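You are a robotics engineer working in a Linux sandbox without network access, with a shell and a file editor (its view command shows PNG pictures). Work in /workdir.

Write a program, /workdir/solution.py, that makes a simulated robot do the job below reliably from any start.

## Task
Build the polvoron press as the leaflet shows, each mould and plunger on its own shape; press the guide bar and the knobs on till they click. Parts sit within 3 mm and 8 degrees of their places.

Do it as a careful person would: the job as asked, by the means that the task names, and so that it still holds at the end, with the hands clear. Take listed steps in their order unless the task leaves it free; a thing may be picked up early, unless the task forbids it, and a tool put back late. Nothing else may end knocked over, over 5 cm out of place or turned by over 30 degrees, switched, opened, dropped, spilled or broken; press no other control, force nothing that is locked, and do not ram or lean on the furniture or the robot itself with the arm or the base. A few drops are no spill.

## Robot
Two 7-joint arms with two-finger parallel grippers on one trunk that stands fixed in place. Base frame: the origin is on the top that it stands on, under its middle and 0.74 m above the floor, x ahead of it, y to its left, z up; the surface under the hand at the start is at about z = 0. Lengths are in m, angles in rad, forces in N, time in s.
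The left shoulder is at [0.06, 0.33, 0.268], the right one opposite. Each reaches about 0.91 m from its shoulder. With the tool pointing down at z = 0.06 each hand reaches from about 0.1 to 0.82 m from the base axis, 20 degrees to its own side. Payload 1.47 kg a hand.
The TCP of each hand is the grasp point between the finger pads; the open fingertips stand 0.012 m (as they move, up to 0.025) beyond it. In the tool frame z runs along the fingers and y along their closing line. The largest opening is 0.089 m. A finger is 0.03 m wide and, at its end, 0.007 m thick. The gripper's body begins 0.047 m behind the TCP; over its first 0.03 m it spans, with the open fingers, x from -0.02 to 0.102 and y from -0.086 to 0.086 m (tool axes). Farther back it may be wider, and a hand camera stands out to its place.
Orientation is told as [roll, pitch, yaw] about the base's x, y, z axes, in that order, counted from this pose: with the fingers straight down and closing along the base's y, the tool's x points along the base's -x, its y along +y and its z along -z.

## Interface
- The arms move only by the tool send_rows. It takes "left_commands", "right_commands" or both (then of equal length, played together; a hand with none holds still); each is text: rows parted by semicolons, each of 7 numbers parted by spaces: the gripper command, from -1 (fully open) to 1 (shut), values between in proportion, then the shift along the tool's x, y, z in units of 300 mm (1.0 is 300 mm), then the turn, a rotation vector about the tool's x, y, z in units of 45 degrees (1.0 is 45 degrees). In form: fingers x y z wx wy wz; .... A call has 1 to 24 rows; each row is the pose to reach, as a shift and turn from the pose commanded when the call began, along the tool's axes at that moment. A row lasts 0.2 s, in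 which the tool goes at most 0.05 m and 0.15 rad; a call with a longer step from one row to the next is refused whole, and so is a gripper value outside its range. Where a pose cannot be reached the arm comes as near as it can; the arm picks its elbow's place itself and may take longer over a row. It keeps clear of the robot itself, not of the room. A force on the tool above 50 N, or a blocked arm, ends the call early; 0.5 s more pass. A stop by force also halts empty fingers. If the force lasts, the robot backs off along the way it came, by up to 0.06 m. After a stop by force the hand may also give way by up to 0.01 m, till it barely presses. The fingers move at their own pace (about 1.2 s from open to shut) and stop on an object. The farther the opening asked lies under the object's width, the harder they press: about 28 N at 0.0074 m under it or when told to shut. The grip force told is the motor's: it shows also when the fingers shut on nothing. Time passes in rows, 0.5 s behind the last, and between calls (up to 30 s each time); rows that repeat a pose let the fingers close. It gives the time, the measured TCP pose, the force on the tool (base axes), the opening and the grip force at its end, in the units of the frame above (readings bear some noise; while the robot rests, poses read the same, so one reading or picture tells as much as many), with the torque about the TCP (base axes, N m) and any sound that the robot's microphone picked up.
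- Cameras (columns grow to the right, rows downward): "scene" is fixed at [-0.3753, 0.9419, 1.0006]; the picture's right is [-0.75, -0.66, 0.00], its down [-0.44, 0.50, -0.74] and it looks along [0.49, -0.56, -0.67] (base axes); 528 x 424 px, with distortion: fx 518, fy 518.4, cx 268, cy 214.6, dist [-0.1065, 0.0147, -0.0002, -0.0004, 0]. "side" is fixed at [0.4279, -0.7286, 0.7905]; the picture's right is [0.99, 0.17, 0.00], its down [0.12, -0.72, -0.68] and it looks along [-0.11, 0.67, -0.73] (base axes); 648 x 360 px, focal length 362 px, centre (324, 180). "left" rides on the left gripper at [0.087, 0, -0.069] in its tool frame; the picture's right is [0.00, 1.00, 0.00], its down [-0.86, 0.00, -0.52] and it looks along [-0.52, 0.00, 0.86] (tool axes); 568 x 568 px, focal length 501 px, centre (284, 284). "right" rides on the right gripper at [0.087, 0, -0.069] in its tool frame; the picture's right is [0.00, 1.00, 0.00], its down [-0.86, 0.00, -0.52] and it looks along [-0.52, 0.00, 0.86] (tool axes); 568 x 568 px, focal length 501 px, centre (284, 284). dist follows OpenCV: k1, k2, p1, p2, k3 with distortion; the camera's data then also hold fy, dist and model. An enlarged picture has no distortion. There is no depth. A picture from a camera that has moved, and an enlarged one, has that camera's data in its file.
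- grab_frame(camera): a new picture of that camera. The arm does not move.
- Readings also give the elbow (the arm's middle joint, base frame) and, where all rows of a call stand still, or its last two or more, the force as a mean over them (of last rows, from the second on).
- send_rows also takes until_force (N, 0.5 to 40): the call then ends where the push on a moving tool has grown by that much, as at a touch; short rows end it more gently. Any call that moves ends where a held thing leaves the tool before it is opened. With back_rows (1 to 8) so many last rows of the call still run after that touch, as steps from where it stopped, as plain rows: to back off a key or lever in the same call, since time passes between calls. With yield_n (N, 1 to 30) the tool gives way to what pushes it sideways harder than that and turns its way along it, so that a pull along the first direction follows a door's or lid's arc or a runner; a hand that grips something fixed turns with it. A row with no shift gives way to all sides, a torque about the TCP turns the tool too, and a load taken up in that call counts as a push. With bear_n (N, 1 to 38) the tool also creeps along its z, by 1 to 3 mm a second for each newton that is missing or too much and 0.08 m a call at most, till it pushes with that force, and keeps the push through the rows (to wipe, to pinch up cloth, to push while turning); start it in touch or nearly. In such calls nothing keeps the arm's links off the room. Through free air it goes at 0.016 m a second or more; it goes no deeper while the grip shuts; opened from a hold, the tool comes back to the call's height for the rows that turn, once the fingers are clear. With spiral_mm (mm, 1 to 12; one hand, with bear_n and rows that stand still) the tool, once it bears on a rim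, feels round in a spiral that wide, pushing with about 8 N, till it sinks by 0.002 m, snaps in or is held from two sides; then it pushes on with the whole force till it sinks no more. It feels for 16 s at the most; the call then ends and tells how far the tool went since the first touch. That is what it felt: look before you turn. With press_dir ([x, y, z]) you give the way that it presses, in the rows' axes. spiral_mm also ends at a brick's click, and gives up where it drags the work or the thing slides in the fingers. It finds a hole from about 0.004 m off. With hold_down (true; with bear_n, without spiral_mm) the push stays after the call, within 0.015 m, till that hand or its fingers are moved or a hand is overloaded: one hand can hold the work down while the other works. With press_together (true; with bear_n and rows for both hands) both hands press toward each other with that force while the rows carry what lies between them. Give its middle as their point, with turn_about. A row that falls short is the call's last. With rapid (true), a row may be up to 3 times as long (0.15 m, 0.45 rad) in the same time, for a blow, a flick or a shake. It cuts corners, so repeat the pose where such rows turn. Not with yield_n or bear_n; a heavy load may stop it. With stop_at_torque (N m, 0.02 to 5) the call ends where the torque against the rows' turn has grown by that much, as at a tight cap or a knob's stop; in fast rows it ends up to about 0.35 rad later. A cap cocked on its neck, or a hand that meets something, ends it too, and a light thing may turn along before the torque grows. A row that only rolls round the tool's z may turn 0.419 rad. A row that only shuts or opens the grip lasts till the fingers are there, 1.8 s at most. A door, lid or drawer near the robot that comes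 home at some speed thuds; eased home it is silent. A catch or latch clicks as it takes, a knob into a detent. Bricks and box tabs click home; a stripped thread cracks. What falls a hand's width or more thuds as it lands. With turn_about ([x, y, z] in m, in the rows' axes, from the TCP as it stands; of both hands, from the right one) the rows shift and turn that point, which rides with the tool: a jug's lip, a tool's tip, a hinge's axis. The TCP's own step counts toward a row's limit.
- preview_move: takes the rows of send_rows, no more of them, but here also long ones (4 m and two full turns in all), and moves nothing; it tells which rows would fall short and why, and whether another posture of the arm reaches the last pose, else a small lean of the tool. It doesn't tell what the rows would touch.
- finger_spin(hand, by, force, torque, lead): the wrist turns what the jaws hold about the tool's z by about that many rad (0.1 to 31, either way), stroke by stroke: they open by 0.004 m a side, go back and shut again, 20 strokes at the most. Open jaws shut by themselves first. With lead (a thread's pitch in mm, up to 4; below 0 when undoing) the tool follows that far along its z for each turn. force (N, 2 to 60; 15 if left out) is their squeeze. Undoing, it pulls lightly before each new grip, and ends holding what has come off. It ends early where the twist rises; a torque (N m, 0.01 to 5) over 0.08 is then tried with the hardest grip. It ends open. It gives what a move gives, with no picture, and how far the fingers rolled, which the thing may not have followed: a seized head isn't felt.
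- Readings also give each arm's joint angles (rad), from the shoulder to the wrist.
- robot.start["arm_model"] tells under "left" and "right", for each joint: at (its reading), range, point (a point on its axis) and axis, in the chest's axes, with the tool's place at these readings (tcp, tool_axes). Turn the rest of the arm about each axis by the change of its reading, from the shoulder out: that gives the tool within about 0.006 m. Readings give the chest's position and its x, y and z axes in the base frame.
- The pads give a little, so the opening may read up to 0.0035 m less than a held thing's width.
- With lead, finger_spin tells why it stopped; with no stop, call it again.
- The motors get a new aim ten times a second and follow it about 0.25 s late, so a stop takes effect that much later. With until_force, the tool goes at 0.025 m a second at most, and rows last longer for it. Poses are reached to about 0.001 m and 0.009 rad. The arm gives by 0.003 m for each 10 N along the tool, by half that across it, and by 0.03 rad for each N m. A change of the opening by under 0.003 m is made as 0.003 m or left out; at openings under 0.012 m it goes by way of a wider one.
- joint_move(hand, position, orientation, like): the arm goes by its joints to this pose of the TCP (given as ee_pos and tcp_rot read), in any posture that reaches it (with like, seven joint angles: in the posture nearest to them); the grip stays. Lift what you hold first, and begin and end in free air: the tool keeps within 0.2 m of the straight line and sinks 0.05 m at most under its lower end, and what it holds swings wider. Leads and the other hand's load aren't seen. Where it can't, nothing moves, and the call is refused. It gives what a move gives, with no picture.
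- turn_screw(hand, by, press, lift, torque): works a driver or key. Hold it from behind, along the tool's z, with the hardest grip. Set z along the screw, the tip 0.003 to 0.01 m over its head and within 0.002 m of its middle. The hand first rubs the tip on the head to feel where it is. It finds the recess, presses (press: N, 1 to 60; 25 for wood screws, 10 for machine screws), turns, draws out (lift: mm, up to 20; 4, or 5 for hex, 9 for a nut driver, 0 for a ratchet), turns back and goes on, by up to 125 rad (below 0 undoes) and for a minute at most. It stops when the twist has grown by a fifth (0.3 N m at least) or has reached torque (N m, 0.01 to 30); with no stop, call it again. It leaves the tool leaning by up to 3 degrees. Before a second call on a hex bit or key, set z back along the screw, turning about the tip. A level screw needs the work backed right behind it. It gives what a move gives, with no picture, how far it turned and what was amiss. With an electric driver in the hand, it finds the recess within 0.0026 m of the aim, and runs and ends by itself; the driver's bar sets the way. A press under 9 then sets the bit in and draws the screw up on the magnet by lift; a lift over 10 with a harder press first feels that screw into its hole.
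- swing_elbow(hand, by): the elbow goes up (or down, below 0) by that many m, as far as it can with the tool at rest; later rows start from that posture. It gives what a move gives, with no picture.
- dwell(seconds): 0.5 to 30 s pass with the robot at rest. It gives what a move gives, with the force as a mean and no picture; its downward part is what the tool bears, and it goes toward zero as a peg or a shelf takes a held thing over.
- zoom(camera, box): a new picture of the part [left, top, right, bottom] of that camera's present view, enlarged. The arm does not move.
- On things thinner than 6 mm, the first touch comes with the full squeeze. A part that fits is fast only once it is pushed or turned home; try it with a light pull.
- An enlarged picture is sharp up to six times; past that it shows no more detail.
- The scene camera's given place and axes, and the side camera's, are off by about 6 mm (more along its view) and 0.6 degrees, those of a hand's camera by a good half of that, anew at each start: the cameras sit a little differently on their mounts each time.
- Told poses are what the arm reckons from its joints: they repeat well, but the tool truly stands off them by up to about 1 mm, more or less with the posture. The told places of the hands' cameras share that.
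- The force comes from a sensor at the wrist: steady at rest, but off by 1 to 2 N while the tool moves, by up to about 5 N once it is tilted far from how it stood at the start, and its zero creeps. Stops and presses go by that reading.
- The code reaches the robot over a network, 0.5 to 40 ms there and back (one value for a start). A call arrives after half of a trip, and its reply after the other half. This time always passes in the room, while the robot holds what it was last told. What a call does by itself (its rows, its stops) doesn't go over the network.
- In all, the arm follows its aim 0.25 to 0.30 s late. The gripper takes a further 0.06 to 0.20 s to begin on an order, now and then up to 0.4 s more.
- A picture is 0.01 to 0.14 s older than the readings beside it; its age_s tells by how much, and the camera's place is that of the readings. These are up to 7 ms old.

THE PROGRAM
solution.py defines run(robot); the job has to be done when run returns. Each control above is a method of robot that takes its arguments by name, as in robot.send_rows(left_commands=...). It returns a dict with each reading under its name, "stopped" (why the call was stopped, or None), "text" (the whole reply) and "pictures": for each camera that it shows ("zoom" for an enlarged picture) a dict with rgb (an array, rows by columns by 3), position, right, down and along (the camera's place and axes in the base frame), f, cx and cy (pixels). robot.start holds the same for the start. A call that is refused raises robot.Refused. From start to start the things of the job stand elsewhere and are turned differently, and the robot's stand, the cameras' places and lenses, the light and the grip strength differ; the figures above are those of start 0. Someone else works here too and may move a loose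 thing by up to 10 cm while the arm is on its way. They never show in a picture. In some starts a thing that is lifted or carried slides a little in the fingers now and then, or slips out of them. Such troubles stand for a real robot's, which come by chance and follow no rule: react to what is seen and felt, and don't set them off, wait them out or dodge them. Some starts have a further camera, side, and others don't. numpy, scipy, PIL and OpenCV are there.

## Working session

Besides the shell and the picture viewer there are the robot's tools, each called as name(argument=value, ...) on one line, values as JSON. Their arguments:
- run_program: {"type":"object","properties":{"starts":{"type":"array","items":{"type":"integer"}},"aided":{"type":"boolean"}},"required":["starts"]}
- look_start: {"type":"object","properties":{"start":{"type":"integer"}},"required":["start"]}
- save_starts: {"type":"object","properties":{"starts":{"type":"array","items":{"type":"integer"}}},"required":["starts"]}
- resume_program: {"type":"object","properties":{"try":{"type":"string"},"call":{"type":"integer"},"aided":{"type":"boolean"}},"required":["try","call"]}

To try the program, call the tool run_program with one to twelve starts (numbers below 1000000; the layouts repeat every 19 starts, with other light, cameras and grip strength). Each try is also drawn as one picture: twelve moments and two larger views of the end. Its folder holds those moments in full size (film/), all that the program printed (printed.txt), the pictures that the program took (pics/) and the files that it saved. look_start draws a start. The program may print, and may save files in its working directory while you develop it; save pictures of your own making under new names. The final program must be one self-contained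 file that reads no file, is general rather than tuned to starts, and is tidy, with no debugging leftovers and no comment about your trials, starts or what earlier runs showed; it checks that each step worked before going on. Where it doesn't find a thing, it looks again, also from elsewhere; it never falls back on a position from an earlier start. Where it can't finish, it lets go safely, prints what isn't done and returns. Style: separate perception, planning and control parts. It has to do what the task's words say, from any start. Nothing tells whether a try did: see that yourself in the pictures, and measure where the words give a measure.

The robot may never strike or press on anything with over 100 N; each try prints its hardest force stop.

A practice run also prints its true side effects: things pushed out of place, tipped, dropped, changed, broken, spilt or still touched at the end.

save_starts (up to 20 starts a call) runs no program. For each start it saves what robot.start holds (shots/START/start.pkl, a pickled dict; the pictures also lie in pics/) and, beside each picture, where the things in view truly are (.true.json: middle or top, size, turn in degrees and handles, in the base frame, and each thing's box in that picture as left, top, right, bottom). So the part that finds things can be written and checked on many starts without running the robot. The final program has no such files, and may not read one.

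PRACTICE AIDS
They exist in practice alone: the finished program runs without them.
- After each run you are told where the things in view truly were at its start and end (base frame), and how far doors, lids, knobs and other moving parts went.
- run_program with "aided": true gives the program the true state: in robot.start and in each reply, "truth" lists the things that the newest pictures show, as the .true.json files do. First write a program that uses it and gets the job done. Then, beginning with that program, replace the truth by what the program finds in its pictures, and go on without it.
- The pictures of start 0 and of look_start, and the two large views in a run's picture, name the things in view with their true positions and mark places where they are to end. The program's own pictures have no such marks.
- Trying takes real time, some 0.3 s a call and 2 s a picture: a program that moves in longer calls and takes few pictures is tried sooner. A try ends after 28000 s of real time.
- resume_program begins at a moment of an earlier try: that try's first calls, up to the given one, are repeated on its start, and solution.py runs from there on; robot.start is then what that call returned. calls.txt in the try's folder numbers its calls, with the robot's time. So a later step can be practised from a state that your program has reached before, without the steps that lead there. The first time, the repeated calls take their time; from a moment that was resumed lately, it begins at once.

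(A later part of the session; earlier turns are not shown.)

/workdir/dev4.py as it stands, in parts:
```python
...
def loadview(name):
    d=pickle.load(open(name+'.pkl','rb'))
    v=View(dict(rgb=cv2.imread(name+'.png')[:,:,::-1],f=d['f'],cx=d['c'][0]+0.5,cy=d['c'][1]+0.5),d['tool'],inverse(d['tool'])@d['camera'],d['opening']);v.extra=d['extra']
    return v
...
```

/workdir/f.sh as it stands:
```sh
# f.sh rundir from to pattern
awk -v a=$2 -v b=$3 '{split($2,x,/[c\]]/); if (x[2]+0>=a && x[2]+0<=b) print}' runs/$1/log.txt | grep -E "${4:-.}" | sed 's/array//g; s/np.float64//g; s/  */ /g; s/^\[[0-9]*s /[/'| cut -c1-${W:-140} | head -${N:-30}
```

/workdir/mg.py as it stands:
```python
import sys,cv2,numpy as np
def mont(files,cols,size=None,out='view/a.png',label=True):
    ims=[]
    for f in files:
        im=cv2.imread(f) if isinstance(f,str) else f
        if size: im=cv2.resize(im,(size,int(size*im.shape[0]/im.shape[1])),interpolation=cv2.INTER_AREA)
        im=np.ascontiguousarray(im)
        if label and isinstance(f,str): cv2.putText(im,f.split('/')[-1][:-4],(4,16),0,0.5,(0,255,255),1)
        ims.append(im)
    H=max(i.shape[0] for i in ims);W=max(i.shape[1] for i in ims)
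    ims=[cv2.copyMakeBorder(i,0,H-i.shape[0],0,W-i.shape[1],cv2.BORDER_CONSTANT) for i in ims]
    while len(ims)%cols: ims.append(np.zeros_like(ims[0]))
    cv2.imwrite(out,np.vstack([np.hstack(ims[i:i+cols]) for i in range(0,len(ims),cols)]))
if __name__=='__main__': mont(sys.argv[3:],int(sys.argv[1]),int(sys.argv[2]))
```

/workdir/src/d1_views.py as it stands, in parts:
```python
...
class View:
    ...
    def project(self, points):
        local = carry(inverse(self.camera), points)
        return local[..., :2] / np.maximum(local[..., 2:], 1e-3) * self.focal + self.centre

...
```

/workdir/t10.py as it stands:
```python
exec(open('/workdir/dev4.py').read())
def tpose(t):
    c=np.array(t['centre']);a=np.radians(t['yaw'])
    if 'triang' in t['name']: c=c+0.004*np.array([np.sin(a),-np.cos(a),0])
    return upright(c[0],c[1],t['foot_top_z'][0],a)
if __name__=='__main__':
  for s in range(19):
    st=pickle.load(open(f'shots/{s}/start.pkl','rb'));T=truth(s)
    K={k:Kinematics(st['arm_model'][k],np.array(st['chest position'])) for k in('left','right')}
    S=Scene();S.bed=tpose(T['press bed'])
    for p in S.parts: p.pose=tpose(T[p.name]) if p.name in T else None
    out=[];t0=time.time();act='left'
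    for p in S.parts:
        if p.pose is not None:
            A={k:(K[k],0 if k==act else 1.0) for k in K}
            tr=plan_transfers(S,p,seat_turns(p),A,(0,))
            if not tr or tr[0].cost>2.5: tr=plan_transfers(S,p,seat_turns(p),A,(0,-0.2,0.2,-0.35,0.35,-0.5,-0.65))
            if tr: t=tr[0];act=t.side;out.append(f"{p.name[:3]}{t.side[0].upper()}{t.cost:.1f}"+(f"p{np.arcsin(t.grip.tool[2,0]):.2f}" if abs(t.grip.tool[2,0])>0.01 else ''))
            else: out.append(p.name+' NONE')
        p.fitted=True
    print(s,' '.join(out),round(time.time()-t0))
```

```bash
cd /workdir; cat src/d3_scene.py
```

```text
# ---- The scene -----------------------------------------------------------------------------------------------

# How far a fitted pose may shift along, and turn about, three axes from where it is expected.
STANDING = np.array([4 * MM, 4 * MM, 3 * MM, 1e-3, 1e-3, 0.15])
LEANING = np.array([4 * MM, 4 * MM, 6 * MM, 0.04, 0.08, 0.05])
TOPPLED = np.array([5 * MM, 5 * MM, 4 * MM, 0.12, 0.12, 0.12])
FALLEN_AT_REST = np.array([4 * MM, 4 * MM, 0.5 * MM, 0.02, 0.02, 0.06])
IN_HAND = np.array([3 * MM, 3 * MM, 1.5 * MM, 0.05, 0.015, 0.05])
STEM_PLAY = np.array([1.5 * MM, 1.5 * MM, 0.3 * MM, 1e-4, 1e-4, 1e-4])
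BED_AT_REST = np.array([2 * MM, 2 * MM, 0.7 * MM, 1e-3, 1e-3, 0.004])


@dataclass(frozen=True)
class Room:
    """The space in which the hands move freely, and which opens out with height. Furniture may stand beyond it."""
    right: float = -0.38
    left: float = 0.38
    far: float = 0.51

    def overhang(self, points):
        """How far the points stand out of it."""
        x, y, z = np.atleast_2d(points).T
        return max((x - self.far - 0.6 * z).max(), self.right - y.min(), y.max() - self.left)


def variations(part, guess, roll_step, tips):
    """The guess, also tipped either way by each rotation vector and, given a step, rolled about the part's axis."""
    rolls = np.arange(0, part.period, roll_step) if roll_step and part.period else [0]
    return [turned_about(guess @ upright(0, 0, 0, roll), part.middle(guess), tip)
            for roll in rolls for tip in (np.zeros(3), *tips, *np.negative(tips))]


def nearest_turn(part, seat, like):
    """The seat in that one of its fitting turns which is nearest to the pose like."""
    offset = yaw_of(inverse(seat) @ like)
    return seat @ upright(0, 0, 0, offset - wrap(offset, part.period) if part.period else offset)


def is_home(place, seat):
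    offset = inverse(seat) @ place
    return np.hypot(*offset[:2, 3]) < 3 * MM and abs(offset[2, 3]) < 3.5 * MM and difference(seat, place)[1] < 0.1


def strayed(last, x, y):
    """How far a spot lies from the pose in which a part was last seen, if it ever was."""
    return 0.0 if last is None else np.hypot(x - last[0, 3], y - last[1, 3])


class Scene:
    """What is known of the bed and the parts. look(at, radius) is a camera's way to take a picture."""

    def __init__(self):
        self.parts, self.bed, self._assemblies = kit(), None, {}
        self.level_spots, self.room, self.bar_lay_at = [], Room(), None

    def loose(self):
        return [part for part in self.parts if not part.fitted]

    def missing(self):
        return [part for part in self.loose() if part.pose is None]

    def seat_of(self, part):
        return self.bed @ part.seat

    def assembly(self, without=None):
        """The bed with all that is fitted to it, as one model."""
        fitted = tuple(part for part in self.parts if part.fitted and part is not without)
        if fitted not in self._assemblies:
            self._assemblies[fitted] = functools.reduce(lambda m, p: m.include(p.model, p.seat), fitted, bed_model())
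        return self._assemblies[fitted]

    def things(self, without=None):
        """(model, pose) of everything known on the table."""
        things = [(p.model, p.pose) for p in self.loose() if p.pose is not None and p is not without]
        return things + ([(self.assembly(without), self.bed)] if self.bed is not None else [])

    def near(self, place, radius, without=None):
        """The things that come within radius of a place."""
        return [(model, at) for model, at in self.things(without)
                if np.linalg.norm(carry(at, model.skin)[:, :2] - place[:2, 3], axis=1).min() < radius]

    def widen_room(self):
        """Lets the hands go a little beyond where the bed and the parts are now seen to stand."""
        spots = np.array([part.pose[:3, 3] for part in self.parts if part.pose is not None]).reshape(-1, 3)
        sides = [self.room.right, self.room.left, *self.bed[1, 3] + (-0.5, 0.5),
                 *spots[:, 1] - 0.15, *spots[:, 1] + 0.15]
        self.room = Room(min(sides), max(sides), max([self.room.far, *spots[:, 0] + 0.04]))

    def on_bed(self, x, y):
        return self.bed is not None and (np.abs(carry(inverse(self.bed), [x, y, 0])[:2]) < (0.165, 0.058)).all()

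    def beside_bed(self):
        """Spots on the bare table along the bed's long sides."""
        return [carry(at_height(self.bed, 0), [0, y, 0]) for y in (-0.14, -0.11, 0.11, 0.14)]

    def taken(self, x, y):
        known = [part.pose for part in self.loose() if part.pose is not None and part.kind is not BAR]
        return self.on_bed(x, y) or any(strayed(place, x, y) < 22 * MM for place in known)

    def seek_bed(self, look):
        bed = find_bed(look(), self.assembly())
        self.bed = self.bed if bed is None else bed
        return bed is not None

    def survey(self, look):
        """Seeks the missing parts in one whole picture, checks each find enlarged, and gives those still missing."""
        view = look()
        for kind in (MOULD, KNOB, PLUNGER, BAR):
            wanted = [part for part in self.missing() if part.kind is kind]
            if wanted and kind is BAR:
                self._seek_bar(view, look, wanted[0])
            elif wanted:
                self._seek_standing(view, look, wanted)
        return self.missing()

    def _seek_bar(self, view, look, bar):
        best = Fit(None)
        for find in (find_bar_by_holes, find_bar_by_colour):
            guess = find(view, self.taken) if best.score < 0.85 else None
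            if guess is not None:
                best = most_agreeing(best, self._fit_bar(bar, guess, look))
                log('    bar', round(best.score, 2), desc(best.pose))  # dev
        bar.pose = best.pose if best.good() else None
        if best.good() and not stands(bar.pose):
            self._tell_bar_top(bar)
        elif best.good():
            self.bar_lay_at = bar.pose

    def _tell_bar_top(self, bar):
        """The broad faces look alike. A bar on its edge most likely has its top toward the side to which it fell."""
        fell_from = self.bed if self.bar_lay_at is None else self.bar_lay_at
        if bar.pose[:2, 2] @ (bar.middle(bar.pose)[:2] - fell_from[:2, 3]) < 0:
            bar.pose = bar.pose @ BAR_OVERTURNED

    def seek_on_seat(self, part, look, last):
        """Tells whether a part that was last seen over its seat has come down onto it."""
        seat = nearest_turn(part, self.seat_of(part), last)
        fit = self.seating(part, seat, look) if strayed(last, *seat[:2, 3]) < 0.02 else Fit(seat)
        coloured = not part.colour or colour_at(look(), pose(part.middle(fit.pose)), KNOB_RADIUS) == part.colour
        part.pose = fit.pose if fit.good(0.75) and coloured else None
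        return part.pose is not None

    def _seek_standing(self, view, look, wanted):
        kind = wanted[0].kind
        top, least = TopView(view, kind.outline_z + 3 * MM), 0.62 if kind is MOULD else 0.42
        spots = [spot for shape in {part.shape for part in wanted}
                 for spot in top.matches(shape.outlines(kind.outline_grows), shape.period, 10, least)]
        failed = []
        for _, x, y, _ in sorted(spots, reverse=True):
            left = [part for part in wanted if part.pose is None]
            if kind is KNOB:
                left = [p for p in left if p.colour == colour_at(view, upright(x, y, 20 * MM), KNOB_RADIUS)]
            untried = len(failed) < 6 and all(np.hypot(x - a, y - b) > 0.012 for a, b in failed)
            if left and untried and not self.taken(x, y):
                part, fit = self._identify(look(np.array([x, y, kind.height / 2]), 0.03 + kind.height / 3), x, y, left)
                if part in left and fit.good(0.72):
                    part.pose = fit.pose
                    self.level_spots.append(fit.pose[:3, 3])
                else:
                    failed.append((x, y))

    def _identify(self, view, x, y, wanted):
        """Which part stands at a spot: one of the wanted ones, or another that might be taken for them."""
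        alike = [MOULD] if wanted[0].kind is MOULD else [PLUNGER]
        rivals = [part for part in self.parts if part.kind in alike]
        if wanted[0].kind is not MOULD:
            rivals.append(wanted[0] if wanted[0].kind is KNOB else self.parts[-1])
        fits = {part: self.fit_standing(part, view, upright(x, y, 3 * MM), 6 * MM, True) for part in rivals}
        part = max(fits, key=lambda p: fits[p].rank)
        whole = view.shows(carry(fits[part].pose, part.model.skin)).mean() > 0.85
        log('    identify', part.name, round(fits[part].score, 2), whole, desc(fits[part].pose))  # dev
        return part if whole else None, fits[part]

    def fit_standing(self, part, view, guess, span, any_yaw=False):
        yaws = np.arange(0, part.period, 0.14) if any_yaw else np.array([0, -0.12, 0.12])
        starts = [guess @ upright(0, 0, 0, yaw) for yaw in (yaws if part.period else [0])]
        spread = STANDING if part.period else STANDING * [1, 1, 1, 1, 1, 1e-3]
        return best_fit(part.model, starts, view, span, spread, self.near(guess, 0.06, part), tries=4)

    def _resting_guesses(self, part, view, last):
        """Rough poses in which the part may stand or lie: on the table, across a rim, or on the bed."""
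        rests = [(np.eye(3), part.period), (part.on_side, 2 * np.pi)] + [(FINGERS_DOWN, 0)] * (part.kind is KNOB)
        for (rotation, period), level in itertools.product(rests, (3 * MM, 13 * MM, BOSS_Z)):
            place = part.resting(rotation, UP * level)
            outline, height = outline_from_above(part.model, place), part.middle(place)[2]
            if stands(place):
                outline, height = part.shape.outlines(part.kind.outline_grows), level + part.kind.outline_z + 3 * MM
            spots = [(merit - 0.6 * min(strayed(last, x, y), 0.2), x, y, yaw) for merit, x, y, yaw
                     in TopView(view, height, self.things(part)).matches(outline, period, 300, 0.15, crowded=True)
                     if (self.on_bed(x, y) if level == BOSS_Z else level > 3 * MM or not self.taken(x, y))
                     and self.room.overhang([x, y, 0.1]) < -0.02
                     and (not part.colour or colour_at(view, upright(x, y, height), KNOB_RADIUS) == part.colour)]
            lying = period > np.pi
            for _, x, y, yaw in sorted(spots, reverse=True)[:24 if lying else 4]:
                yield from (upright(x, y, 0, yaw + flip) @ place for flip in (0, np.pi)[:1 + lying])

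    def is_another(self, part, place):
        """Whether this pose puts the part where another one is known to be."""
        others = [self.seat_of(other) if other.fitted else other.pose
                  for other in self.parts if other is not part and other.kind is part.kind]
        return any(np.linalg.norm(part.middle(at) - part.middle(place)) < 14 * MM for at in others if at is not None)

    def sight(self, part, look, last):
        """Seeks a part that may also lean, or lie on its side or its top, the likelier the nearer to its last pose.
        Gives the finds as (pose, enlarged view), the likeliest first."""
        def merit(fit):
            return fit.rank + fit.evenness - 1.5 * strayed(last, *fit.pose[:2, 3])

        view, finds, seen = look(), [], []
        rough = [best_fit(part.model, variations(part, guess, 0.4, [UP * 0.05]), view, 12 * MM, TOPPLED,
                          self.near(guess, 0.08, part), tries=3) for guess in self._resting_guesses(part, view, last)]
        for guess in sorted(rough, key=merit, reverse=True):
            ends = carry(guess.pose, np.outer([0, part.kind.height], UP))[:, :2]
            unseen = len(seen) < 5 and all(np.abs(ends - others).max() > 6 * MM for others in seen)
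            if unseen and not self.is_another(part, guess.pose):
                seen.append(ends)
                close = look(part.middle(guess.pose), part.span)
                fit = self.fit_fallen(part, close, guess.pose)
                log('    sight', round(fit.score, 2), round(fit.evenness, 2), round(fit.rank, 2), desc(fit.pose))  # dev
                if fit.good() and fit.evenness > 0.45 and not self.is_another(part, fit.pose):
                    finds.append((fit, close))
        return [(fit.pose, close) for fit, close in sorted(finds, key=lambda find: -merit(find[0]))]

    def settle(self, part, guess, views):
        """Measures a sighted part in views from several sides; tells whether they agree that it is there."""
        fit = self._triangulate(part, guess, views)
        if part.kind is KNOB:
            overturned = turned_about(fit.pose, part.middle(fit.pose), np.pi * fit.pose[:3, 1])
            flipped = self._triangulate(part, overturned, views)
            top_up, top_down = sorted([fit, flipped], key=lambda fit: tilt_of(fit.pose))
            log('    ends', [(round(f.score, 2), round(f.rank, 2), desc(f.pose)) for f in (fit, flipped)])  # dev
            bore_up = is_hole(views[0], top_down.pose, KNOB_BORE_RADIUS)
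            fit = best_of([fit, flipped]) if tilt_of(top_up.pose) > 0.8 else top_down if bore_up else top_up
        log('    settle', round(fit.score, 2), round(fit.evenness, 2), round(fit.rank, 2), len(views), desc(fit.pose))  # dev
        for view in views: snap('settle', view, [(part.model, fit.pose)], [])  # dev
        if fit.good() and -6 * MM < part.lowest(fit.pose) < 0.05 and not self.is_another(part, fit.pose):
            part.pose = fit.pose
        return part.pose is not None

    def _triangulate(self, part, guess, views):
        """Fits the part in each view, puts it where the lines of sight cross, and refines it in all views together."""
        sights = [(view, fit) for view, fit in ((view, self.fit_fallen(part, view, guess)) for view in views)
                  if fit.good() and fit.evenness > 0.4]
        log('    sights', len(sights))  # dev
        if len(sights) < 2:
            return Fit(guess)
        middle, misses = crossing([view.camera[:3, 3] for view, _ in sights],
                                  [part.middle(fit.pose) for _, fit in sights])
        if np.abs(misses).max() > 4 * MM:
            return Fit(guess)
        views = [view.shifted(miss) for (view, _), miss in zip(sights, misses)]
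        return best_of(refine(part.model, shifted(fit.pose, middle - part.middle(fit.pose)), views, TOPPLED,
                              self.near(guess, 0.08, part)) for _, fit in sights)

    def fit_fallen(self, part, view, guess):
        starts, blockers = variations(part, guess, 0.2, np.eye(3) * 0.17), self.near(guess, 0.08, part)
        fit = best_fit(part.model, starts, view, 10 * MM, TOPPLED, blockers, tries=10, thorough=True)
        return at_best_depth(part.model, fit.pose, view, TOPPLED, blockers)

    def confirm(self, part, look):
        """Measures a loose part anew where it was last seen; tells whether it is there."""
        if part.kind is BAR:
            fit = self._fit_bar(part, part.pose, look)
        elif tilt_of(part.pose) > 0.06 or part.pose[2, 3] > 12 * MM:
            view, starts = look(part.middle(part.pose), part.span), variations(part, part.pose, None, [UP * 0.06])
            fit = best_fit(part.model, starts, view, 10 * MM, FALLEN_AT_REST, self.near(part.pose, 0.08, part))
            snap('fallen', view, [(part.model, fit.pose)], [])  # dev
        else:
            view = look(part.pose[:3, 3] + UP * part.kind.height / 3, 0.035 + part.kind.height / 4)
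            fit = self.fit_standing(part, view, upright(*part.pose[:2, 3], 2 * MM, yaw_of(part.pose)), 10 * MM)
            if part.colour and colour_at(view, pose(part.middle(fit.pose)), KNOB_RADIUS) not in (part.colour, None):
                fit.score = 0.0
        log('  confirm', round(fit.score, 2), desc(fit.pose))  # dev
        part.pose = fit.pose if fit.good() else part.pose
        return fit.good()

    def _fit_bar(self, part, guess, look):
        views = [look(carry(guess, [x, 0, BAR_HEIGHT]), 0.06) for x in (0, -0.11, 0.11)]
        blockers, axes = self.near(guess, 0.2, part), turn(UP * np.arctan2(guess[1, 0], guess[0, 0]))
        model, spread = (part.model, LEANING) if stands(guess) else (bar_model(1.0), BAR_AT_REST)
        start = best_fit(model, [guess], views[0], 10 * MM, spread, blockers, axes).pose
        if not stands(guess):
            start = shifted(start, axes[:, 0] * (axes[:, 0] @ (guess - start)[:3, 3]))
        fit = refine(model, start, views, spread, blockers, 3 * MM, axes)
        if not stands(guess): snap('bar', views[1], [(model, fit.pose)], [])  # dev
        return fit

    def fit_held(self, part, view, hold):
        """The part's pose in the base frame. It may have slid and tipped between the pads since it was held so."""
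        axes, spread = np.roll(view.tool[:3, :3], 1, axis=1), IN_HAND * [1, 1, 1, 1 if part.period else 1e-3, 1, 1]
        blockers = [(self.assembly(part), self.bed)]
        fit = refine(part.model, view.tool @ hold, [view], spread, blockers, axes=axes)
        if fit.score > 0.93 and difference(fit.pose, view.tool @ hold)[0] < 2 * MM:
            return fit
        pads = view.tool @ pose((0, 0, fingertip_reach(view.opening) - 8 * MM))
        for yaws in [(0,), (-0.3, -0.15, 0.15, 0.3)][:2 if part.period else 1]:
            slides = [pose((0, 0, 4 * MM), turn([0, pitch, 0]) @ turn(UP * yaw))
                      for pitch in np.linspace(-0.24, 0.24, 9) for yaw in yaws]
            starts = [pads @ slide @ inverse(pads) @ view.tool @ hold for slide in slides]
            slid = best_fit(part.model, starts, view, 13 * MM, spread, blockers, axes, tries=20, thorough=True)
            slid = at_best_depth(part.model, slid.pose, view, spread, blockers, axes)
            fit = slid if slid.rank > fit.rank + 0.03 else fit
            if fit.score > 0.88:
                break
        return fit

    def track_bed(self, views, blockers=(), without=None):
        """Measures the bed anew; tells whether it is still about where it was."""
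        model, axes = self.assembly(without), self.bed[:3, :3]
        fit = refine(model, at_height(self.bed, 0), views, BED_AT_REST, blockers, axes=axes)
        if fit.score < 0.6:
            starts = [at_height(self.bed, 0) @ upright(0, 0, 0, yaw) for yaw in (0, -0.04, 0.04)]
            start = best_fit(model, starts, views[0], 15 * MM, BED_AT_REST * [2, 2, 1, 1, 1, 10], blockers, axes).pose
            fit = most_agreeing(fit, refine(model, start, views, BED_AT_REST * [1, 1, 1, 1, 1, 5], blockers, axes=axes))
        if fit.good(0.45):
            self.bed = upright(*fit.pose[:3, 3], yaw_of(fit.pose))
        return fit

    def stem_offset(self, knob, look, blockers):
        """How far the top of the stem that takes the knob stands off its place."""
        place = self.bed @ at_height(knob.seat, BOSS_Z)
        view = look(carry(place, UP * 72 * MM), 0.02)
        fit = best_fit(stem_top_model(), [place], view, 3 * MM, STEM_PLAY, blockers)
        log('    stem', round(fit.score, 2), (fit.pose - place)[:3, 3] * 1000)  # dev
        return (fit.pose - place)[:3, 3] if fit.good(0.65) else np.zeros(3)

    def seating(self, part, seat, look):
        """The part as the camera sees it near the pose seat."""
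        view = look(part.middle(seat), 0.06)
        spread = [2 * MM, 2 * MM, 3 * MM, 0.03, 0.03, 0.05 if part.period else 1e-4]
        blockers = [(self.assembly(part), self.bed)] if part.kind is PLUNGER else []
        starts = [shifted(seat, UP * rise) for rise in (0, 3 * MM, 6 * MM)]
        fit = refine(part.model, seat, [view], spread, blockers, axes=seat[:3, :3])
        if fit.score < 0.8:
            fit = most_agreeing(fit, best_fit(part.model, starts, view, 5 * MM, spread, blockers, seat[:3, :3]))
        log('  seated', round(fit.score, 2), round(fit.support), desc(inverse(seat) @ fit.pose))  # dev
        snap('seated', view, [(part.model, fit.pose)], [])  # dev
        return fit
```

```bash
cd /workdir; for s in 120 122 123 124 125 126 128; do echo "== $s"; grep -E "EXP|SETBACK" runs/025_start$s/log.txt | sed 's/  */ /g' | cut -c1-90 | awk '{k=$0; sub(/^\[[^]]*\]/,"",k); if (k!=p) print; p=k}' | tail -5; done; cat dev4.py | head -40; cat pl.py
```

```text
== 120
[626s c452] EXP drop triangular plunger 0.09
[626s c452] SETBACK triangular plunger it slipped out of the fingers
[865s c592] EXP drop guide bar 0.08
[865s c592] SETBACK guide bar it slipped out of the fingers
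[887s c615] SETBACK guide bar the fingers did not get it squarely
== 122
[709s c472] SETBACK square mould there is no way to take it
[796s c514] SETBACK square mould it is not where it was
[1010s c624] SETBACK square mould there is no way to take it
[1298s c797] SETBACK square mould it is not where it was
[1390s c849] SETBACK square mould there is no way to take it
== 123
[228s c186] SETBACK triangular mould it slipped out of the fingers
[277s c206] SETBACK triangular mould there is no way to take it
[510s c369] EXP drop round plunger 0.1
[510s c369] SETBACK round plunger it slipped out of the fingers
[551s c388] SETBACK round plunger there is no way to take it
== 124
[636s c480] EXP drop guide bar 0.07
[636s c480] SETBACK guide bar it slipped out of the fingers
[1046s c778] EXP drop blue knob 0.11
[1046s c778] SETBACK blue knob it slipped out of the fingers
[1072s c798] SETBACK blue knob there is no way to take it
== 125
[456s c356] SETBACK six-sided plunger it slipped out of the fingers
[616s c427] SETBACK six-sided plunger the fingers did not get it squarely
[994s c623] EXP drop square plunger 0.08
[994s c623] SETBACK square plunger it slipped out of the fingers
[1150s c701] SETBACK six-sided plunger the fingers did not get it squarely
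== 126
[1580s c1179] EXP drop red knob 0.05
[1580s c1179] SETBACK red knob it slipped out of the fingers
[1846s c1383] SETBACK purple knob it is not where it was
[2072s c1547] SETBACK purple knob there is no way to take it
[2279s c1674] SETBACK purple knob it is not where it was
== 128
[645s c475] SETBACK triangular plunger it slipped out of the fingers
[714s c509] SETBACK triangular plunger it is not where it was
[1008s c619] SETBACK triangular plunger there is no way to take it
[2204s c1091] EXP drop square plunger 0.03
[2292s c1139] SETBACK triangular plunger it is not where it was
import pickle,time,sys,glob,json
for _f in sorted(glob.glob('/workdir/src/*.py')): exec(compile(open(_f).read(),_f,'exec'))
np.set_printoptions(precision=3,suppress=True,linewidth=170)
def draw(v,items,blockers=()):
    im=v.rgb[:,:,::-1].copy()
    for M,P in items:
        for u in v.project(visible_edges(v,M,P,blockers)[0]): cv2.circle(im,tuple(np.round(u*16).astype(int)),14,(0,255,0),-1,cv2.LINE_AA,4)
    return im
def desc(P): return f'{np.round(P[:3,3]*1000,2)} yaw {np.degrees(yaw_of(P)):.2f} tilt {np.degrees(tilt_of(P)):.2f}'
def saveview(name,v,extra=None):
    cv2.imwrite(name+'.png',v.rgb[:,:,::-1])
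    pickle.dump(dict(tool=v.tool,camera=v.camera,opening=v.opening,f=v.focal,c=v.centre,extra=extra),open(name+'.pkl','wb'))
def loadview(name):
    d=pickle.load(open(name+'.pkl','rb'))
    v=View(dict(rgb=cv2.imread(name+'.png')[:,:,::-1],f=d['f'],cx=d['c'][0]+0.5,cy=d['c'][1]+0.5),d['tool'],inverse(d['tool'])@d['camera'],d['opening']);v.extra=d['extra']
    return v
def truth(s):
    out={}
    for f in glob.glob(f'/workdir/shots/{s%19}/**/*.true.json',recursive=True):
        d=json.load(open(f))
        for t in (d if isinstance(d,list) else d.get('things',d)): out[t['name']]=t
    return out

def log(*a): pass
def snap(*a): pass
exec(open('/workdir/t10.py').read().split("if __name__")[0])
def setup(s,name):
    st=pickle.load(open(f'shots/{s%19}/start.pkl','rb'));T=truth(s)
    K={k:Kinematics(st['arm_model'][k],np.array(st['chest position'])) for k in('left','right')}
    S=Scene();S.bed=tpose(T['press bed'])
    for p in S.parts: p.pose=tpose(T[p.name]) if p.name in T else None
    S.widen_room();S.level_spots=[p.pose[:3,3].copy() for p in S.parts if p.pose is not None and p.kind is not BAR]
    part=next(p for p in S.parts if p.name==name)
    for p in S.parts:
        if p is part: break
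        p.fitted=True
    return S,K,part
def chain(S,K,part,side='right'):
    o=''
    for i in range(5):
        t0=time.time();tr=Planner(S,part,K,side,[]).next_move()
        if not tr: return o+f' NONE({time.time()-t0:.0f}s)'
        part.pose=tr.place;side=tr.side;home=S.on_bed(*tr.place[:2,3])
        o+=f" {side[0]}{'H' if home else 'S' if stands(tr.place) else 'L'}{tr.cost:.0f}({time.time()-t0:.0f}s)"
        if home: break
    return o
```

```bash
cd /workdir; cat src/f1_arm.py src/f2_arms.py; cat devtail.py
```

```text
# ==============================================================================================================
# Control: all that moves the robot, and checks what came of it.
# ==============================================================================================================

# ---- One arm -------------------------------------------------------------------------------------------------

ROW_STEP, ROW_SWING, ROWS_PER_CALL = 0.048, 0.145, 24
GENTLY = {"step": 0.02, "swing": 0.04, "until_force": 10}
SIDE_GIVE, AXIAL_GIVE, MOST_BEARING = 0.15 * MM, 0.3 * MM, 38


class Arm:
    """One arm with its gripper and its camera. aim is where the tool was last sent, or last seen to be."""

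    def __init__(self, robot, side):
        self.robot, self.side, self.reply = robot, side, robot.start
        self.kinematics = Kinematics(robot.start["arm_model"][side], np.array(robot.start["chest position"]))
        self.mount, self.fingers = CAMERA_MOUNT, -1.0
        self.focal = float(robot.start["pictures"][side]["f"])
        self.picture_size = np.array(robot.start["pictures"][side]["rgb"].shape[1::-1])
        self.aim, self.at_rest, self.clicked = self.measured(), True, False

    def _take(self, reply):
        self.reply, self.at_rest = reply, False
        self.clicked |= any(word in str(reply.get("heard")) for word in ("snap", "click"))

    def reading(self, name):
        return np.array(self.reply[f"{self.side}_{name}"], float)

    def measured(self):
        rotation = Rotation.from_euler("xyz", self.reading("tcp_rot")).as_matrix()
        return pose(self.reading("ee_pos"), rotation @ FINGERS_DOWN)

    @property
    def posture(self):
        return self.reading("joint angles")

    @property
    def opening(self):
        return float(self.reading("width"))

    @property
    def holds(self):
        return self.fingers == 1 and self.opening > 4 * MM

    def limbs(self):
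        return self.kinematics.limbs(self.posture)

    def _commands(self, poses):
        steps = [inverse(self.aim) @ p for p in poses]
        rows = [[self.fingers, *(s[:3, 3] / 0.3), *(turn_vector(s[:3, :3]) / (np.pi / 4))] for s in steps]
        return {f"{self.side}_commands": ";".join(" ".join(f"{v:.5f}" for v in row) for row in rows)}

    def play(self, poses, **options):
        """Sends the poses as rows; tells whether the last one was reached without a stop."""
        for first in range(0, len(poses), ROWS_PER_CALL):
            rows = poses[first:first + ROWS_PER_CALL]
            try:
                self._take(self.robot.send_rows(**self._commands(rows), **options))
            except self.robot.Refused:
                return False
            if not self._arrived(rows[-1]):
                return False
        return True

    def _arrived(self, goal):
        distance, angle = difference(goal, self.measured())
        arrived = not self.reply["stopped"] and distance < 6 * MM and angle < 0.05
        self.aim = goal if arrived else self.measured()
        return arrived

    def follow(self, path, step=ROW_STEP, swing=ROW_SWING, **options):
        return self.play(paced([self.aim, *path], step, swing), **options)

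    def move(self, goal, step=ROW_STEP, **options):
        return self.follow([goal], step, **options)

    def bear_down(self, force, rows=6, **options):
        """Pushes straight down with the force, while easing whatever pushes the tool sideways."""
        eased = shifted(self.aim, self.reading("force") * (1, 1, 0) * SIDE_GIVE)
        if force <= MOST_BEARING:
            self.play([eased] * rows, bear_n=force, press_dir=(-UP @ self.aim[:3, :3]).tolist(), **options)
        else:
            self.play([shifted(eased, -UP * min(force - self.reading("force")[2], 10) * AXIAL_GIVE)] * rows)
        self.aim = self.measured()

    def relax(self):
        """Takes back the push that the tool still exerts."""
        self.play([shifted(self.aim, self.reading("force") * (SIDE_GIVE, SIDE_GIVE, AXIAL_GIVE))])
        self.aim = self.measured()

    def open_to(self, opening):
        self.fingers = float(np.clip(1 - 2 * opening / FULL_OPENING, -1, 1))
        self.play([self.aim])

    def rest(self, seconds=0.5):
        self._take(self.robot.dwell(seconds=seconds))
        self.at_rest = True

    def travel(self, goal, room):
        """Goes to the goal by way of the free air above everything on the table, and within the room."""
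        if self.aim[2, 3] < TRAVEL_Z - 5 * MM:
            self.move(at_height(self.aim, TRAVEL_Z))
        above = at_height(goal, max(goal[2, 3], TRAVEL_Z))
        posture, _ = best_posture(self.kinematics, above, 0)
        crossed = posture is not None and self._cross_to(above, posture, room)
        return crossed and (goal[2, 3] >= TRAVEL_Z or self.move(goal))

    def _cross_to(self, goal, posture, room):
        """Goes by the joints where that keeps the hand in the room, else along a line."""
        limit = max(sweep(room, [self.aim, goal]) + 0.015, 0.03)
        if sweep(room, [self.kinematics.tool_at(step) for step in np.linspace(self.posture, posture, 16)]) < limit:
            angles = Rotation.from_matrix(goal[:3, :3] @ FINGERS_DOWN).as_euler("xyz")
            with contextlib.suppress(self.robot.Refused):
                self._take(self.robot.joint_move(hand=self.side, position=goal[:3, 3].tolist(),
                                                 orientation=angles.tolist(), like=posture.tolist()))
                return self._arrived(goal)
        path = [*route(self.kinematics, straightened(self.aim), straightened(goal), posture[6] - self.posture[6]), goal]
        log('   by route', round(sweep(room, path), 3), round(limit, 3))  # dev
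        return self.follow(path, **({} if sweep(room, path) < limit else GENTLY))

    def look(self, at=None, radius=0.04):
        """A picture from the hand's camera: the whole one, or enlarged around a point."""
        if not self.at_rest:
            self.rest()
        if at is None:
            picture = self.robot.grab_frame(camera=self.side)["pictures"][self.side]
        else:
            point = carry(inverse(self.aim @ self.mount), at)
            scale = self.focal / max(point[2], 0.02)
            half = int(np.clip(radius * scale, self.picture_size.min() / 11.8, self.picture_size.min() / 2 - 1))
            middle = np.clip(point[:2] * scale + self.picture_size / 2, half, self.picture_size - half).astype(int)
            box = [int(v) for v in (*(middle - half), *(middle + half))]
            picture = self.robot.zoom(camera=self.side, box=box)["pictures"]["zoom"]
        self.aim = picture_pose(picture) @ inverse(CAMERA_MOUNT)
        return View(picture, self.aim, self.mount, self.opening)
# ---- Both arms -----------------------------------------------------------------------------------------------


class Arms:
    """Both arms. One works at a time, and the other keeps out of its way."""

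    def __init__(self, robot, scene):
        self.scene, self.by_side = scene, {side: Arm(robot, side) for side in ("left", "right")}
        self.working = self.by_side["right"]

    @property
    def idle(self):
        return next(arm for arm in self.by_side.values() if arm is not self.working)

    def nearest(self, point):
        return min(self.by_side, key=lambda side: distance_to(self.by_side[side].kinematics.shoulder, [point]))

    def engage(self, side, tools):
        """Makes this arm the working one, and takes the other out of the way of the tool poses."""
        arm = self.working = self.by_side[side]
        postures = [arm.posture, *(best_posture(arm.kinematics, tool, 0)[0] for tool in tools)]
        postures = [posture for posture in postures if posture is not None]
        busy = np.vstack([arm.kinematics.limbs(posture) for a, b in zip(postures, postures[1:] or postures)
                          for posture in np.linspace(a, b, 4)])
        if gap_between(self.idle.limbs(), busy) < AMPLE_GAP:
            _, parking = plan_parking(self.idle.kinematics, busy, self.scene.room)
            if difference(parking, self.idle.aim)[0] > 0.03:
                self.idle.travel(parking, self.scene.room)
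        return arm

    def travel(self, goal):
        """Takes the working arm to the goal, unless that is too near the other one."""
        arm = self.working
        posture, _ = best_posture(arm.kinematics, goal, 0)
        return (posture is not None and gap_between(arm.kinematics.limbs(posture), self.idle.limbs()) > LEAST_GAP
                and arm.travel(goal, self.scene.room))

    def look_at(self, side, target, distance):
        arm = self.by_side[side]
        tool = plan_look(arm.kinematics, arm.posture, target, distance, self.scene.room)
        if tool is None:
            return False
        self.engage(side, [tool])
        arrived = self.travel(tool)
        if arrived:
            arm.open_to(FULL_OPENING)
        return arrived

    def withdraw(self):
        for arm in self.by_side.values():
            if arm.aim[2, 3] < 0.25:
                arm.move(at_height(arm.aim, 0.25))


# ---- development hooks ----
import pickle, time
np.set_printoptions(precision=2, suppress=True, linewidth=200)
_log = open('log.txt', 'w'); _state = {'t': 0, 'n': 0, 'calls': 0}
def log(*a): print(f"[{_state['t']:.0f}s c{_state['calls']}]", *a, file=_log, flush=True)
def desc(P): return '(%.1f %.1f %.1f y%.1f t%.1f)' % (*(P[:3, 3] * 1000), np.degrees(yaw_of(P)), np.degrees(tilt_of(P)))
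def snap(name, v, items, others):
    _state['n'] += 1; name = f"v{_state['n']:03d}_{name}"
    cv2.imwrite(name + '.png', v.rgb[:, :, ::-1])
    pickle.dump(dict(tool=v.tool, camera=v.camera, opening=v.opening, f=v.focal, c=v.centre, extra=[P for _, P in items + others]), open(name + '.pkl', 'wb'))
    im = v.rgb[:, :, ::-1].copy()
    for group, colour, blockers in ((items, (0, 255, 0), ()), (others, (255, 255, 0), items)):
        for M, P in group:
            for u in v.project(visible_edges(v, M, P, blockers)[0]): cv2.circle(im, tuple(np.round(u * 16).astype(int)), 16, colour, -1, cv2.LINE_AA, 4)
    cv2.imwrite(name + '_d.jpg', im)
_seen = {}; _hands = {}; _truth = {}
class Spy:
    def __init__(s, r): s.r = r; s.start = r.start; s.Refused = r.Refused; s.known = set(r.start) | {'truth'}
    def __getattr__(s, n):
        f = getattr(s.r, n)
        def g(**k):
            try: r = f(**k)
            except s.r.Refused as e: log('REFUSED', n, e); raise
            _state['t'] = r.get('time_s', _state['t']); _state['calls'] += 1
            for t in r.get('truth') or []:
                _truth[t['name']] = (np.array(t.get('centre', [0, 0, 0])) * 1000, t.get('tilt'), _state['calls'])
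                m = np.array(t.get('centre', [0, 0, 0])); old = _seen.get(t['name'], m); _seen[t['name']] = m
                if np.linalg.norm(m - old) > 0.003 and min(np.linalg.norm(m - r.get(h + '_ee_pos', _hands.get(h, [9, 9, 9]))) for h in ('left', 'right')) > 0.06: log('   MOVED', t['name'], old * 1000, m * 1000, 'tilt', t.get('tilt'))
            _hands.update({h: r[h + '_ee_pos'] for h in ('left', 'right') if h + '_ee_pos' in r})
            if r.get('stopped'): log('   stop', n, str(r['stopped'])[:110])
            if n not in ('zoom', 'grab_frame'):
                ex = {a: b for a, b in r.items() if a not in s.known and 'allow' not in a and 'mean force' not in a and 'changed by as much' not in str(b) and 'so far' not in a}
                if ex: log('   *', n, str(ex)[:400])
            return r
        return g
def experiment(*a): pass
_run = run
def run(robot): _run(Spy(robot))
```

```bash
cd /workdir; W=130 N=22 ./f.sh 025_start122 395 514 "EXP|SETB|settle|plan|confirm|MOVED|sight " ; echo; W=130 N=26 ./f.sh 025_start126 1190 1390 "EXP|SETB|settle|plan|confirm|MOVED|ends"; ls runs/025_start122 | head -20 | tr '\n' ' '
```

```text
[c395] confirm 0.55 (325.3 131.6 17.2 y3.7 t94.6)
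[c398] confirm 0.56 (325.6 138.2 17.3 y1.1 t93.6)
[c419] sight 0.81 0.79 0.66 (331.6 123.9 25.8 y-139.3 t88.3)
[c420] sight 0.93 0.32 0.77 (309.4 106.8 26.6 y-53.6 t84.0)
[c421] sight 0.77 0.55 0.64 (308.8 126.5 24.8 y80.1 t88.1)
[c422] sight 0.79 0.77 0.65 (331.4 123.5 22.0 y-58.3 t88.3)
[c423] sight 0.71 0.15 0.47 (299.5 58.3 31.4 y-118.5 t93.1)
[c431] settle 0.8 0.71 0.57 3 (331.8 120.0 20.6 y-95.1 t90.9)
[c431] plan square mould left 8.89 (331.8 120.0 20.6 y-95.1 t90.9) -5.0 25.0 pitch [-0.6 0.99] (321.0 121.3 4.2 y-65.4 t0.0)
[c436] confirm 0.81 (331.9 120.9 21.6 y-94.8 t89.9)
[c439] confirm 0.91 (332.0 120.6 21.9 y-94.7 t90.2)
[c460] sight 0.94 0.89 0.85 (554.0 88.5 30.2 y100.8 t90.5)
[c461] sight 0.72 0.05 0.49 (283.5 58.5 27.7 y166.5 t92.9)
[c462] sight 0.69 0.08 0.46 (335.9 59.4 41.2 y-112.5 t93.5)
[c463] sight 0.72 0.61 0.53 (317.9 132.4 21.9 y23.5 t101.3)
[c464] sight 0.79 0.21 0.49 (224.5 113.9 24.8 y-73.8 t72.5)
[c472] settle 0.67 0.05 0.55 3 (564.2 89.4 23.4 y109.9 t90.5)
[c472] SETBACK square mould there is no way to take it
[c478] sight 0.68 0.5 0.51 (464.9 -109.5 33.6 y84.8 t4.2)
[c479] sight 0.87 0.04 0.79 (422.9 59.6 44.3 y-123.3 t91.4)
[c480] sight 0.88 0.04 0.69 (471.1 58.4 15.1 y145.3 t91.4)
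[c481] sight 0.88 0.05 0.79 (405.7 59.3 31.3 y171.6 t91.4)

[c1198] ends [((0.96), (0.73), '(386.3 281.1 8.0 y12.3 t1.4)'), ((0.91), (0.64), '(386.4 281.1 22.4 y3.8 t179.0)')]
[c1198] settle 0.91 0.87 0.64 3 (386.4 281.1 22.4 y3.8 t179.0)
[c1198] plan red knob left 13.79 (386.4 281.1 22.4 y3.8 t179.0) 30.0 93.0 pitch [ 1. -0.58] (473.8 197.8 15.3 y92.9 t90.0)
[c1202] confirm 0.96 (386.7 282.1 22.4 y-35.1 t179.2)
[c1205] confirm 0.99 (387.2 281.2 22.6 y-76.6 t179.1)
[c1219] MOVED red knob [481. 215. 16.] [484. 216. 16.] tilt 90
[c1239] ends [((0.8), (0.51), '(483.4 207.6 14.3 y74.5 t88.7)'), ((0.57), (0.38), '(482.7 224.7 15.6 y117.7 t91.4)')]
[c1239] settle 0.8 0.7 0.51 3 (483.4 207.6 14.3 y74.5 t88.7)
[c1239] plan red knob left 8.36 (483.4 207.6 14.3 y74.5 t88.7) 93.0 81.0 pitch [ 1. -0.55] (408.7 290.1 6.8 y62.9 t0.0)
[c1243] confirm 0.82 (483.0 207.4 14.6 y74.4 t88.8)
[c1246] confirm 0.83 (484.0 207.3 15.2 y73.7 t88.8)
[c1280] ends [((0.93), (0.65), '(407.2 284.0 4.9 y-2.4 t0.9)'), ((0.72), (0.53), '(407.1 284.0 19.6 y-94.9 t177.8)')]
[c1280] settle 0.93 0.72 0.65 3 (407.2 284.0 4.9 y-2.4 t0.9)
[c1280] plan red knob left 3.78 (407.2 284.0 4.9 y-2.4 t0.9) -62.0 -132.0 pitch [0.01 0. ] (223.8 -50.9 93.2 y-72.1 t0.0)
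[c1285] confirm 1.0 (406.3 284.1 5.7 y-2.4 t0.0)
[c1288] confirm 1.0 (406.9 284.1 4.9 y-2.4 t0.0)
[c1311] plan green knob left 1.17 (297.6 289.0 8.1 y-0.0 t0.0) 75.0 32.0 pitch [-0. 0.] (379.7 -43.3 92.7 y-42.5 t0.0)
[c1316] confirm 0.98 (299.3 288.8 5.7 y-0.0 t0.0)
[c1319] confirm 1.0 (299.2 288.7 4.8 y-0.0 t0.0)
[c1342] plan blue knob left 3.79 (74.3 189.6 2.0 y-0.0 t0.0) 105.0 123.0 pitch [-0.5 -0.5] (276.6 -49.5 92.8 y17.8 t0.0)
[c1349] confirm 1.0 (76.3 189.9 0.8 y-0.0 t0.0)
[c1352] confirm 1.0 (76.3 189.9 0.3 y-0.0 t0.0)
[c1376] plan purple knob left 6.98 (380.8 239.6 8.0 y-9.0 t38.5) -79.0 -147.0 pitch [-0.4 0.2] (432.7 -39.9 93.2 y-72.2 t0.0)
[c1382] confirm 0.42 (380.4 245.8 8.0 y-8.6 t38.4)
[c1383] SETBACK purple knob it is not where it was
calls.txt film film.png log.txt pics printed.txt solution.py v001_gone.pkl v001_gone.png v001_gone_d.jpg v002_find.pkl v002_find.png v002_find_d.jpg v003_settle.pkl v003_settle.png v003_settle_d.jpg v004_settle.pkl v004_settle.png v004_settle_d.jpg v005_settle.pkl 
```

```bash
cd /workdir; W=150 N=16 ./f.sh 025_start122 431 520 "EXP|SETB|settle|plan|confirm|MOVED|down|grip|held|identify" ; echo; W=130 N=30 ./f.sh 025_start122 520 860 "SETB|settle|plan square m|MOVED"; echo; grep -n "purple" runs/025_start126/log.txt | grep -v survey | cut -c1-150 | head -8; ls runs/025_start126 | grep _d.jpg | tail -32 | tr '\n' ' '
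```

```text
[c431] settle 0.8 0.71 0.57 3 (331.8 120.0 20.6 y-95.1 t90.9)
[c431] plan square mould left 8.89 (331.8 120.0 20.6 y-95.1 t90.9) -5.0 25.0 pitch [-0.6 0.99] (321.0 121.3 4.2 y-65.4 t0.0)
[c436] confirm 0.81 (331.9 120.9 21.6 y-94.8 t89.9)
[c439] confirm 0.91 (332.0 120.6 21.9 y-94.7 t90.2)
[c442] down [0. 0. 0.] [ 0. 0. -3.76] [-0.2 0.9 -0.8]
[c444] grip 0.0347 0.0351 28.0 [-0.3 1.5 -0.5]
[c448] held 1.0 83 (-0.2 -0.1 -0.5 y0.2 t0.2)
[c451] set down (322.4 121.5 7.7 y-65.4 t0.2) [0. 1.2 0.1]
[c472] settle 0.67 0.05 0.55 3 (564.2 89.4 23.4 y109.9 t90.5)
[c472] SETBACK square mould there is no way to take it
[c491] settle 0.0 0.0 0.0 3 (464.9 -109.5 33.6 y84.8 t4.2)
[c509] settle 0.57 0.26 0.45 3 (469.8 -317.9 25.6 y-109.1 t90.0)
[c509] plan square mould right 5.15 (469.8 -317.9 25.6 y-109.1 t90.0) 91.0 116.0 pitch [0.5 0.5] (311.6 -294.8 20.5 y-84.5 t90.0)
[c513] confirm 0.51 (459.4 -322.5 24.8 y-113.5 t86.7)
[c514] SETBACK square mould it is not where it was

[c532] settle 0.79 0.02 0.72 3 (482.1 -317.6 -5.3 y-52.1 t96.9)
[c540] settle 0.0 0.0 0.0 3 (446.1 -188.3 45.4 y-18.8 t92.2)
[c558] settle 0.0 0.0 0.0 3 (470.5 -319.3 39.5 y173.0 t89.7)
[c578] settle 0.53 0.11 0.4 3 (331.2 126.5 12.7 y-64.5 t89.5)
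[c586] settle 0.6 0.49 0.42 3 (318.2 131.4 9.3 y-65.4 t96.9)
[c606] settle 0.0 0.0 0.0 3 (433.9 -155.5 56.1 y-63.0 t91.8)
[c624] settle 0.63 0.07 0.58 3 (510.9 -537.1 26.9 y-68.1 t97.6)
[c624] SETBACK square mould there is no way to take it
[c642] settle 0.62 0.01 0.56 3 (512.4 -537.4 35.7 y105.6 t97.6)
[c642] SETBACK square mould there is no way to take it
[c660] settle 0.62 0.1 0.54 3 (507.8 -558.7 23.4 y131.8 t90.0)
[c660] SETBACK square mould there is no way to take it
[c678] settle 0.63 0.16 0.5 3 (505.5 -558.0 18.0 y-103.1 t86.7)
[c678] SETBACK square mould there is no way to take it
[c696] settle 0.46 0.01 0.41 3 (510.9 -559.9 28.9 y-97.9 t78.0)
[c704] settle 0.56 0.06 0.46 3 (513.3 -536.1 20.7 y20.5 t97.6)
[c704] SETBACK square mould there is no way to take it
[c722] settle 0.64 0.02 0.58 3 (510.0 -537.0 32.0 y89.5 t97.5)
[c722] SETBACK square mould there is no way to take it
[c740] settle 0.61 0.09 0.55 3 (507.9 -535.6 26.3 y126.7 t97.6)
[c740] SETBACK square mould there is no way to take it
[c758] settle 0.55 0.04 0.5 3 (507.6 -535.4 22.6 y105.2 t97.6)
[c766] settle 0.5 0.05 0.44 3 (510.6 -559.1 16.1 y-115.5 t90.6)
[c784] settle 0.72 0.04 0.58 3 (434.1 -317.8 5.6 y-139.9 t89.3)
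[c792] settle 0.77 0.45 0.6 3 (470.1 -319.9 25.4 y163.3 t89.6)
[c792] plan square mould right 6.56 (470.1 -319.9 25.4 y163.3 t89.6) 90.0 115.0 pitch [0.5 0.5] (311.4 -294.9 20.1 y-172.0 t89.6)
[c797] SETBACK square mould it is not where it was
[c815] settle 0.71 0.17 0.51 3 (480.3 -318.7 8.4 y-131.4 t86.1)
[c823] settle 0.0 0.0 0.0 3 (449.4 -151.5 47.2 y62.6 t92.1)
[c841] settle 0.69 0.01 0.46 3 (434.1 -318.0 2.7 y-43.1 t88.7)

21:[66s c69]     identify purple knob 1.0 True (353.0 289.5 7.9 y-0.0 t0.0)
289:[879s c682] plan purple knob left 0.22 (353.0 289.5 7.9 y-0.0 t0.0) 60.0 18.0 pitch [0. 0.] (431.6 -40.4 93.2 y-42.1 t0.0)
294:[903s c697]    MOVED purple knob [354. 287. 103.] [379. 243.  18.] tilt 124
295:[906s c699] EXP drop purple knob 0.09
296:[906s c699] SETBACK purple knob it slipped out of the fingers
321:[988s c765] plan purple knob left 8.7 (380.3 239.4 26.2 y-113.1 t166.0) -150.0 -131.0 pitch [-0.65  0.94] (366.2 200.7 15.9 y92.9 t90.0)
323:[1004s c771] SETBACK purple knob it is not where it was
331:[1023s c789] plan purple knob left 1.05 (379.3 242.0 7.7 y-15.2 t11.8) 75.0 33.0 pitch [0.14 0.  ] (431.6 -40.4 93.2 y-57.1 t0.0)
v226_settle_d.jpg v227_settle_d.jpg v228_settle_d.jpg v229_settle_d.jpg v230_find_d.jpg v231_find_d.jpg v232_find_d.jpg v233_find_d.jpg v234_find_d.jpg v235_find_d.jpg v236_find_d.jpg v237_settle_d.jpg v238_settle_d.jpg v239_settle_d.jpg v240_fallen_d.jpg v241_fallen_d.jpg v242_gone_d.jpg v243_find_d.jpg v244_settle_d.jpg v245_settle_d.jpg v246_settle_d.jpg v247_find_d.jpg v248_find_d.jpg v249_settle_d.jpg v250_settle_d.jpg v251_settle_d.jpg v252_find_d.jpg v253_settle_d.jpg v254_settle_d.jpg v255_settle_d.jpg v256_fallen_d.jpg v257_gone_d.jpg 
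```

```bash
cd /workdir; f=$(ls runs/025_start122/*_find.png | sed -n 1,12p); grep -c . runs/025_start122/log.txt; ls runs/025_start122 | grep -E "find.png|line.png" | sed -n 1,24p | tr '\n' ' '; python3 - <<'P'
exec(open('/workdir/dev4.py').read())
for f in sorted(glob.glob('runs/025_start122/v0*_find.pkl'))[:9]:
    v=loadview(f[:-4]); print(f[-14:], np.round(v.project(np.array([[0.322,0.1215,0.02]]))[0]))
P
python3 mg.py 3 420 runs/025_start126/v237_settle_d.jpg runs/025_start126/v238_settle.png runs/025_start126/v239_settle.png runs/025_start126/v240_fallen_d.jpg runs/025_start126/v254_settle_d.jpg runs/025_start126/v256_fallen_d.jpg
```

```text
331
v002_find.png v006_line.png v007_line.png v009_find.png v013_line.png v014_line.png v016_find.png v022_line.png v023_find.png v027_line.png v028_line.png v030_line.png v031_line.png v033_find.png v040_line.png v041_find.png v047_line.png v048_find.png v052_find.png v056_find.png v062_find.png v069_find.png v073_find.png v080_find.png /v002_find.pkl [451. 369.]
/v009_find.pkl [270. 147.]
/v016_find.pkl [336. 430.]
/v023_find.pkl [103. 344.]
/v033_find.pkl [279. 284.]
/v041_find.pkl [284. 286.]
/v048_find.pkl [280. 284.]
/v052_find.pkl [527.  99.]
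/v056_find.pkl [-200.  286.]
```

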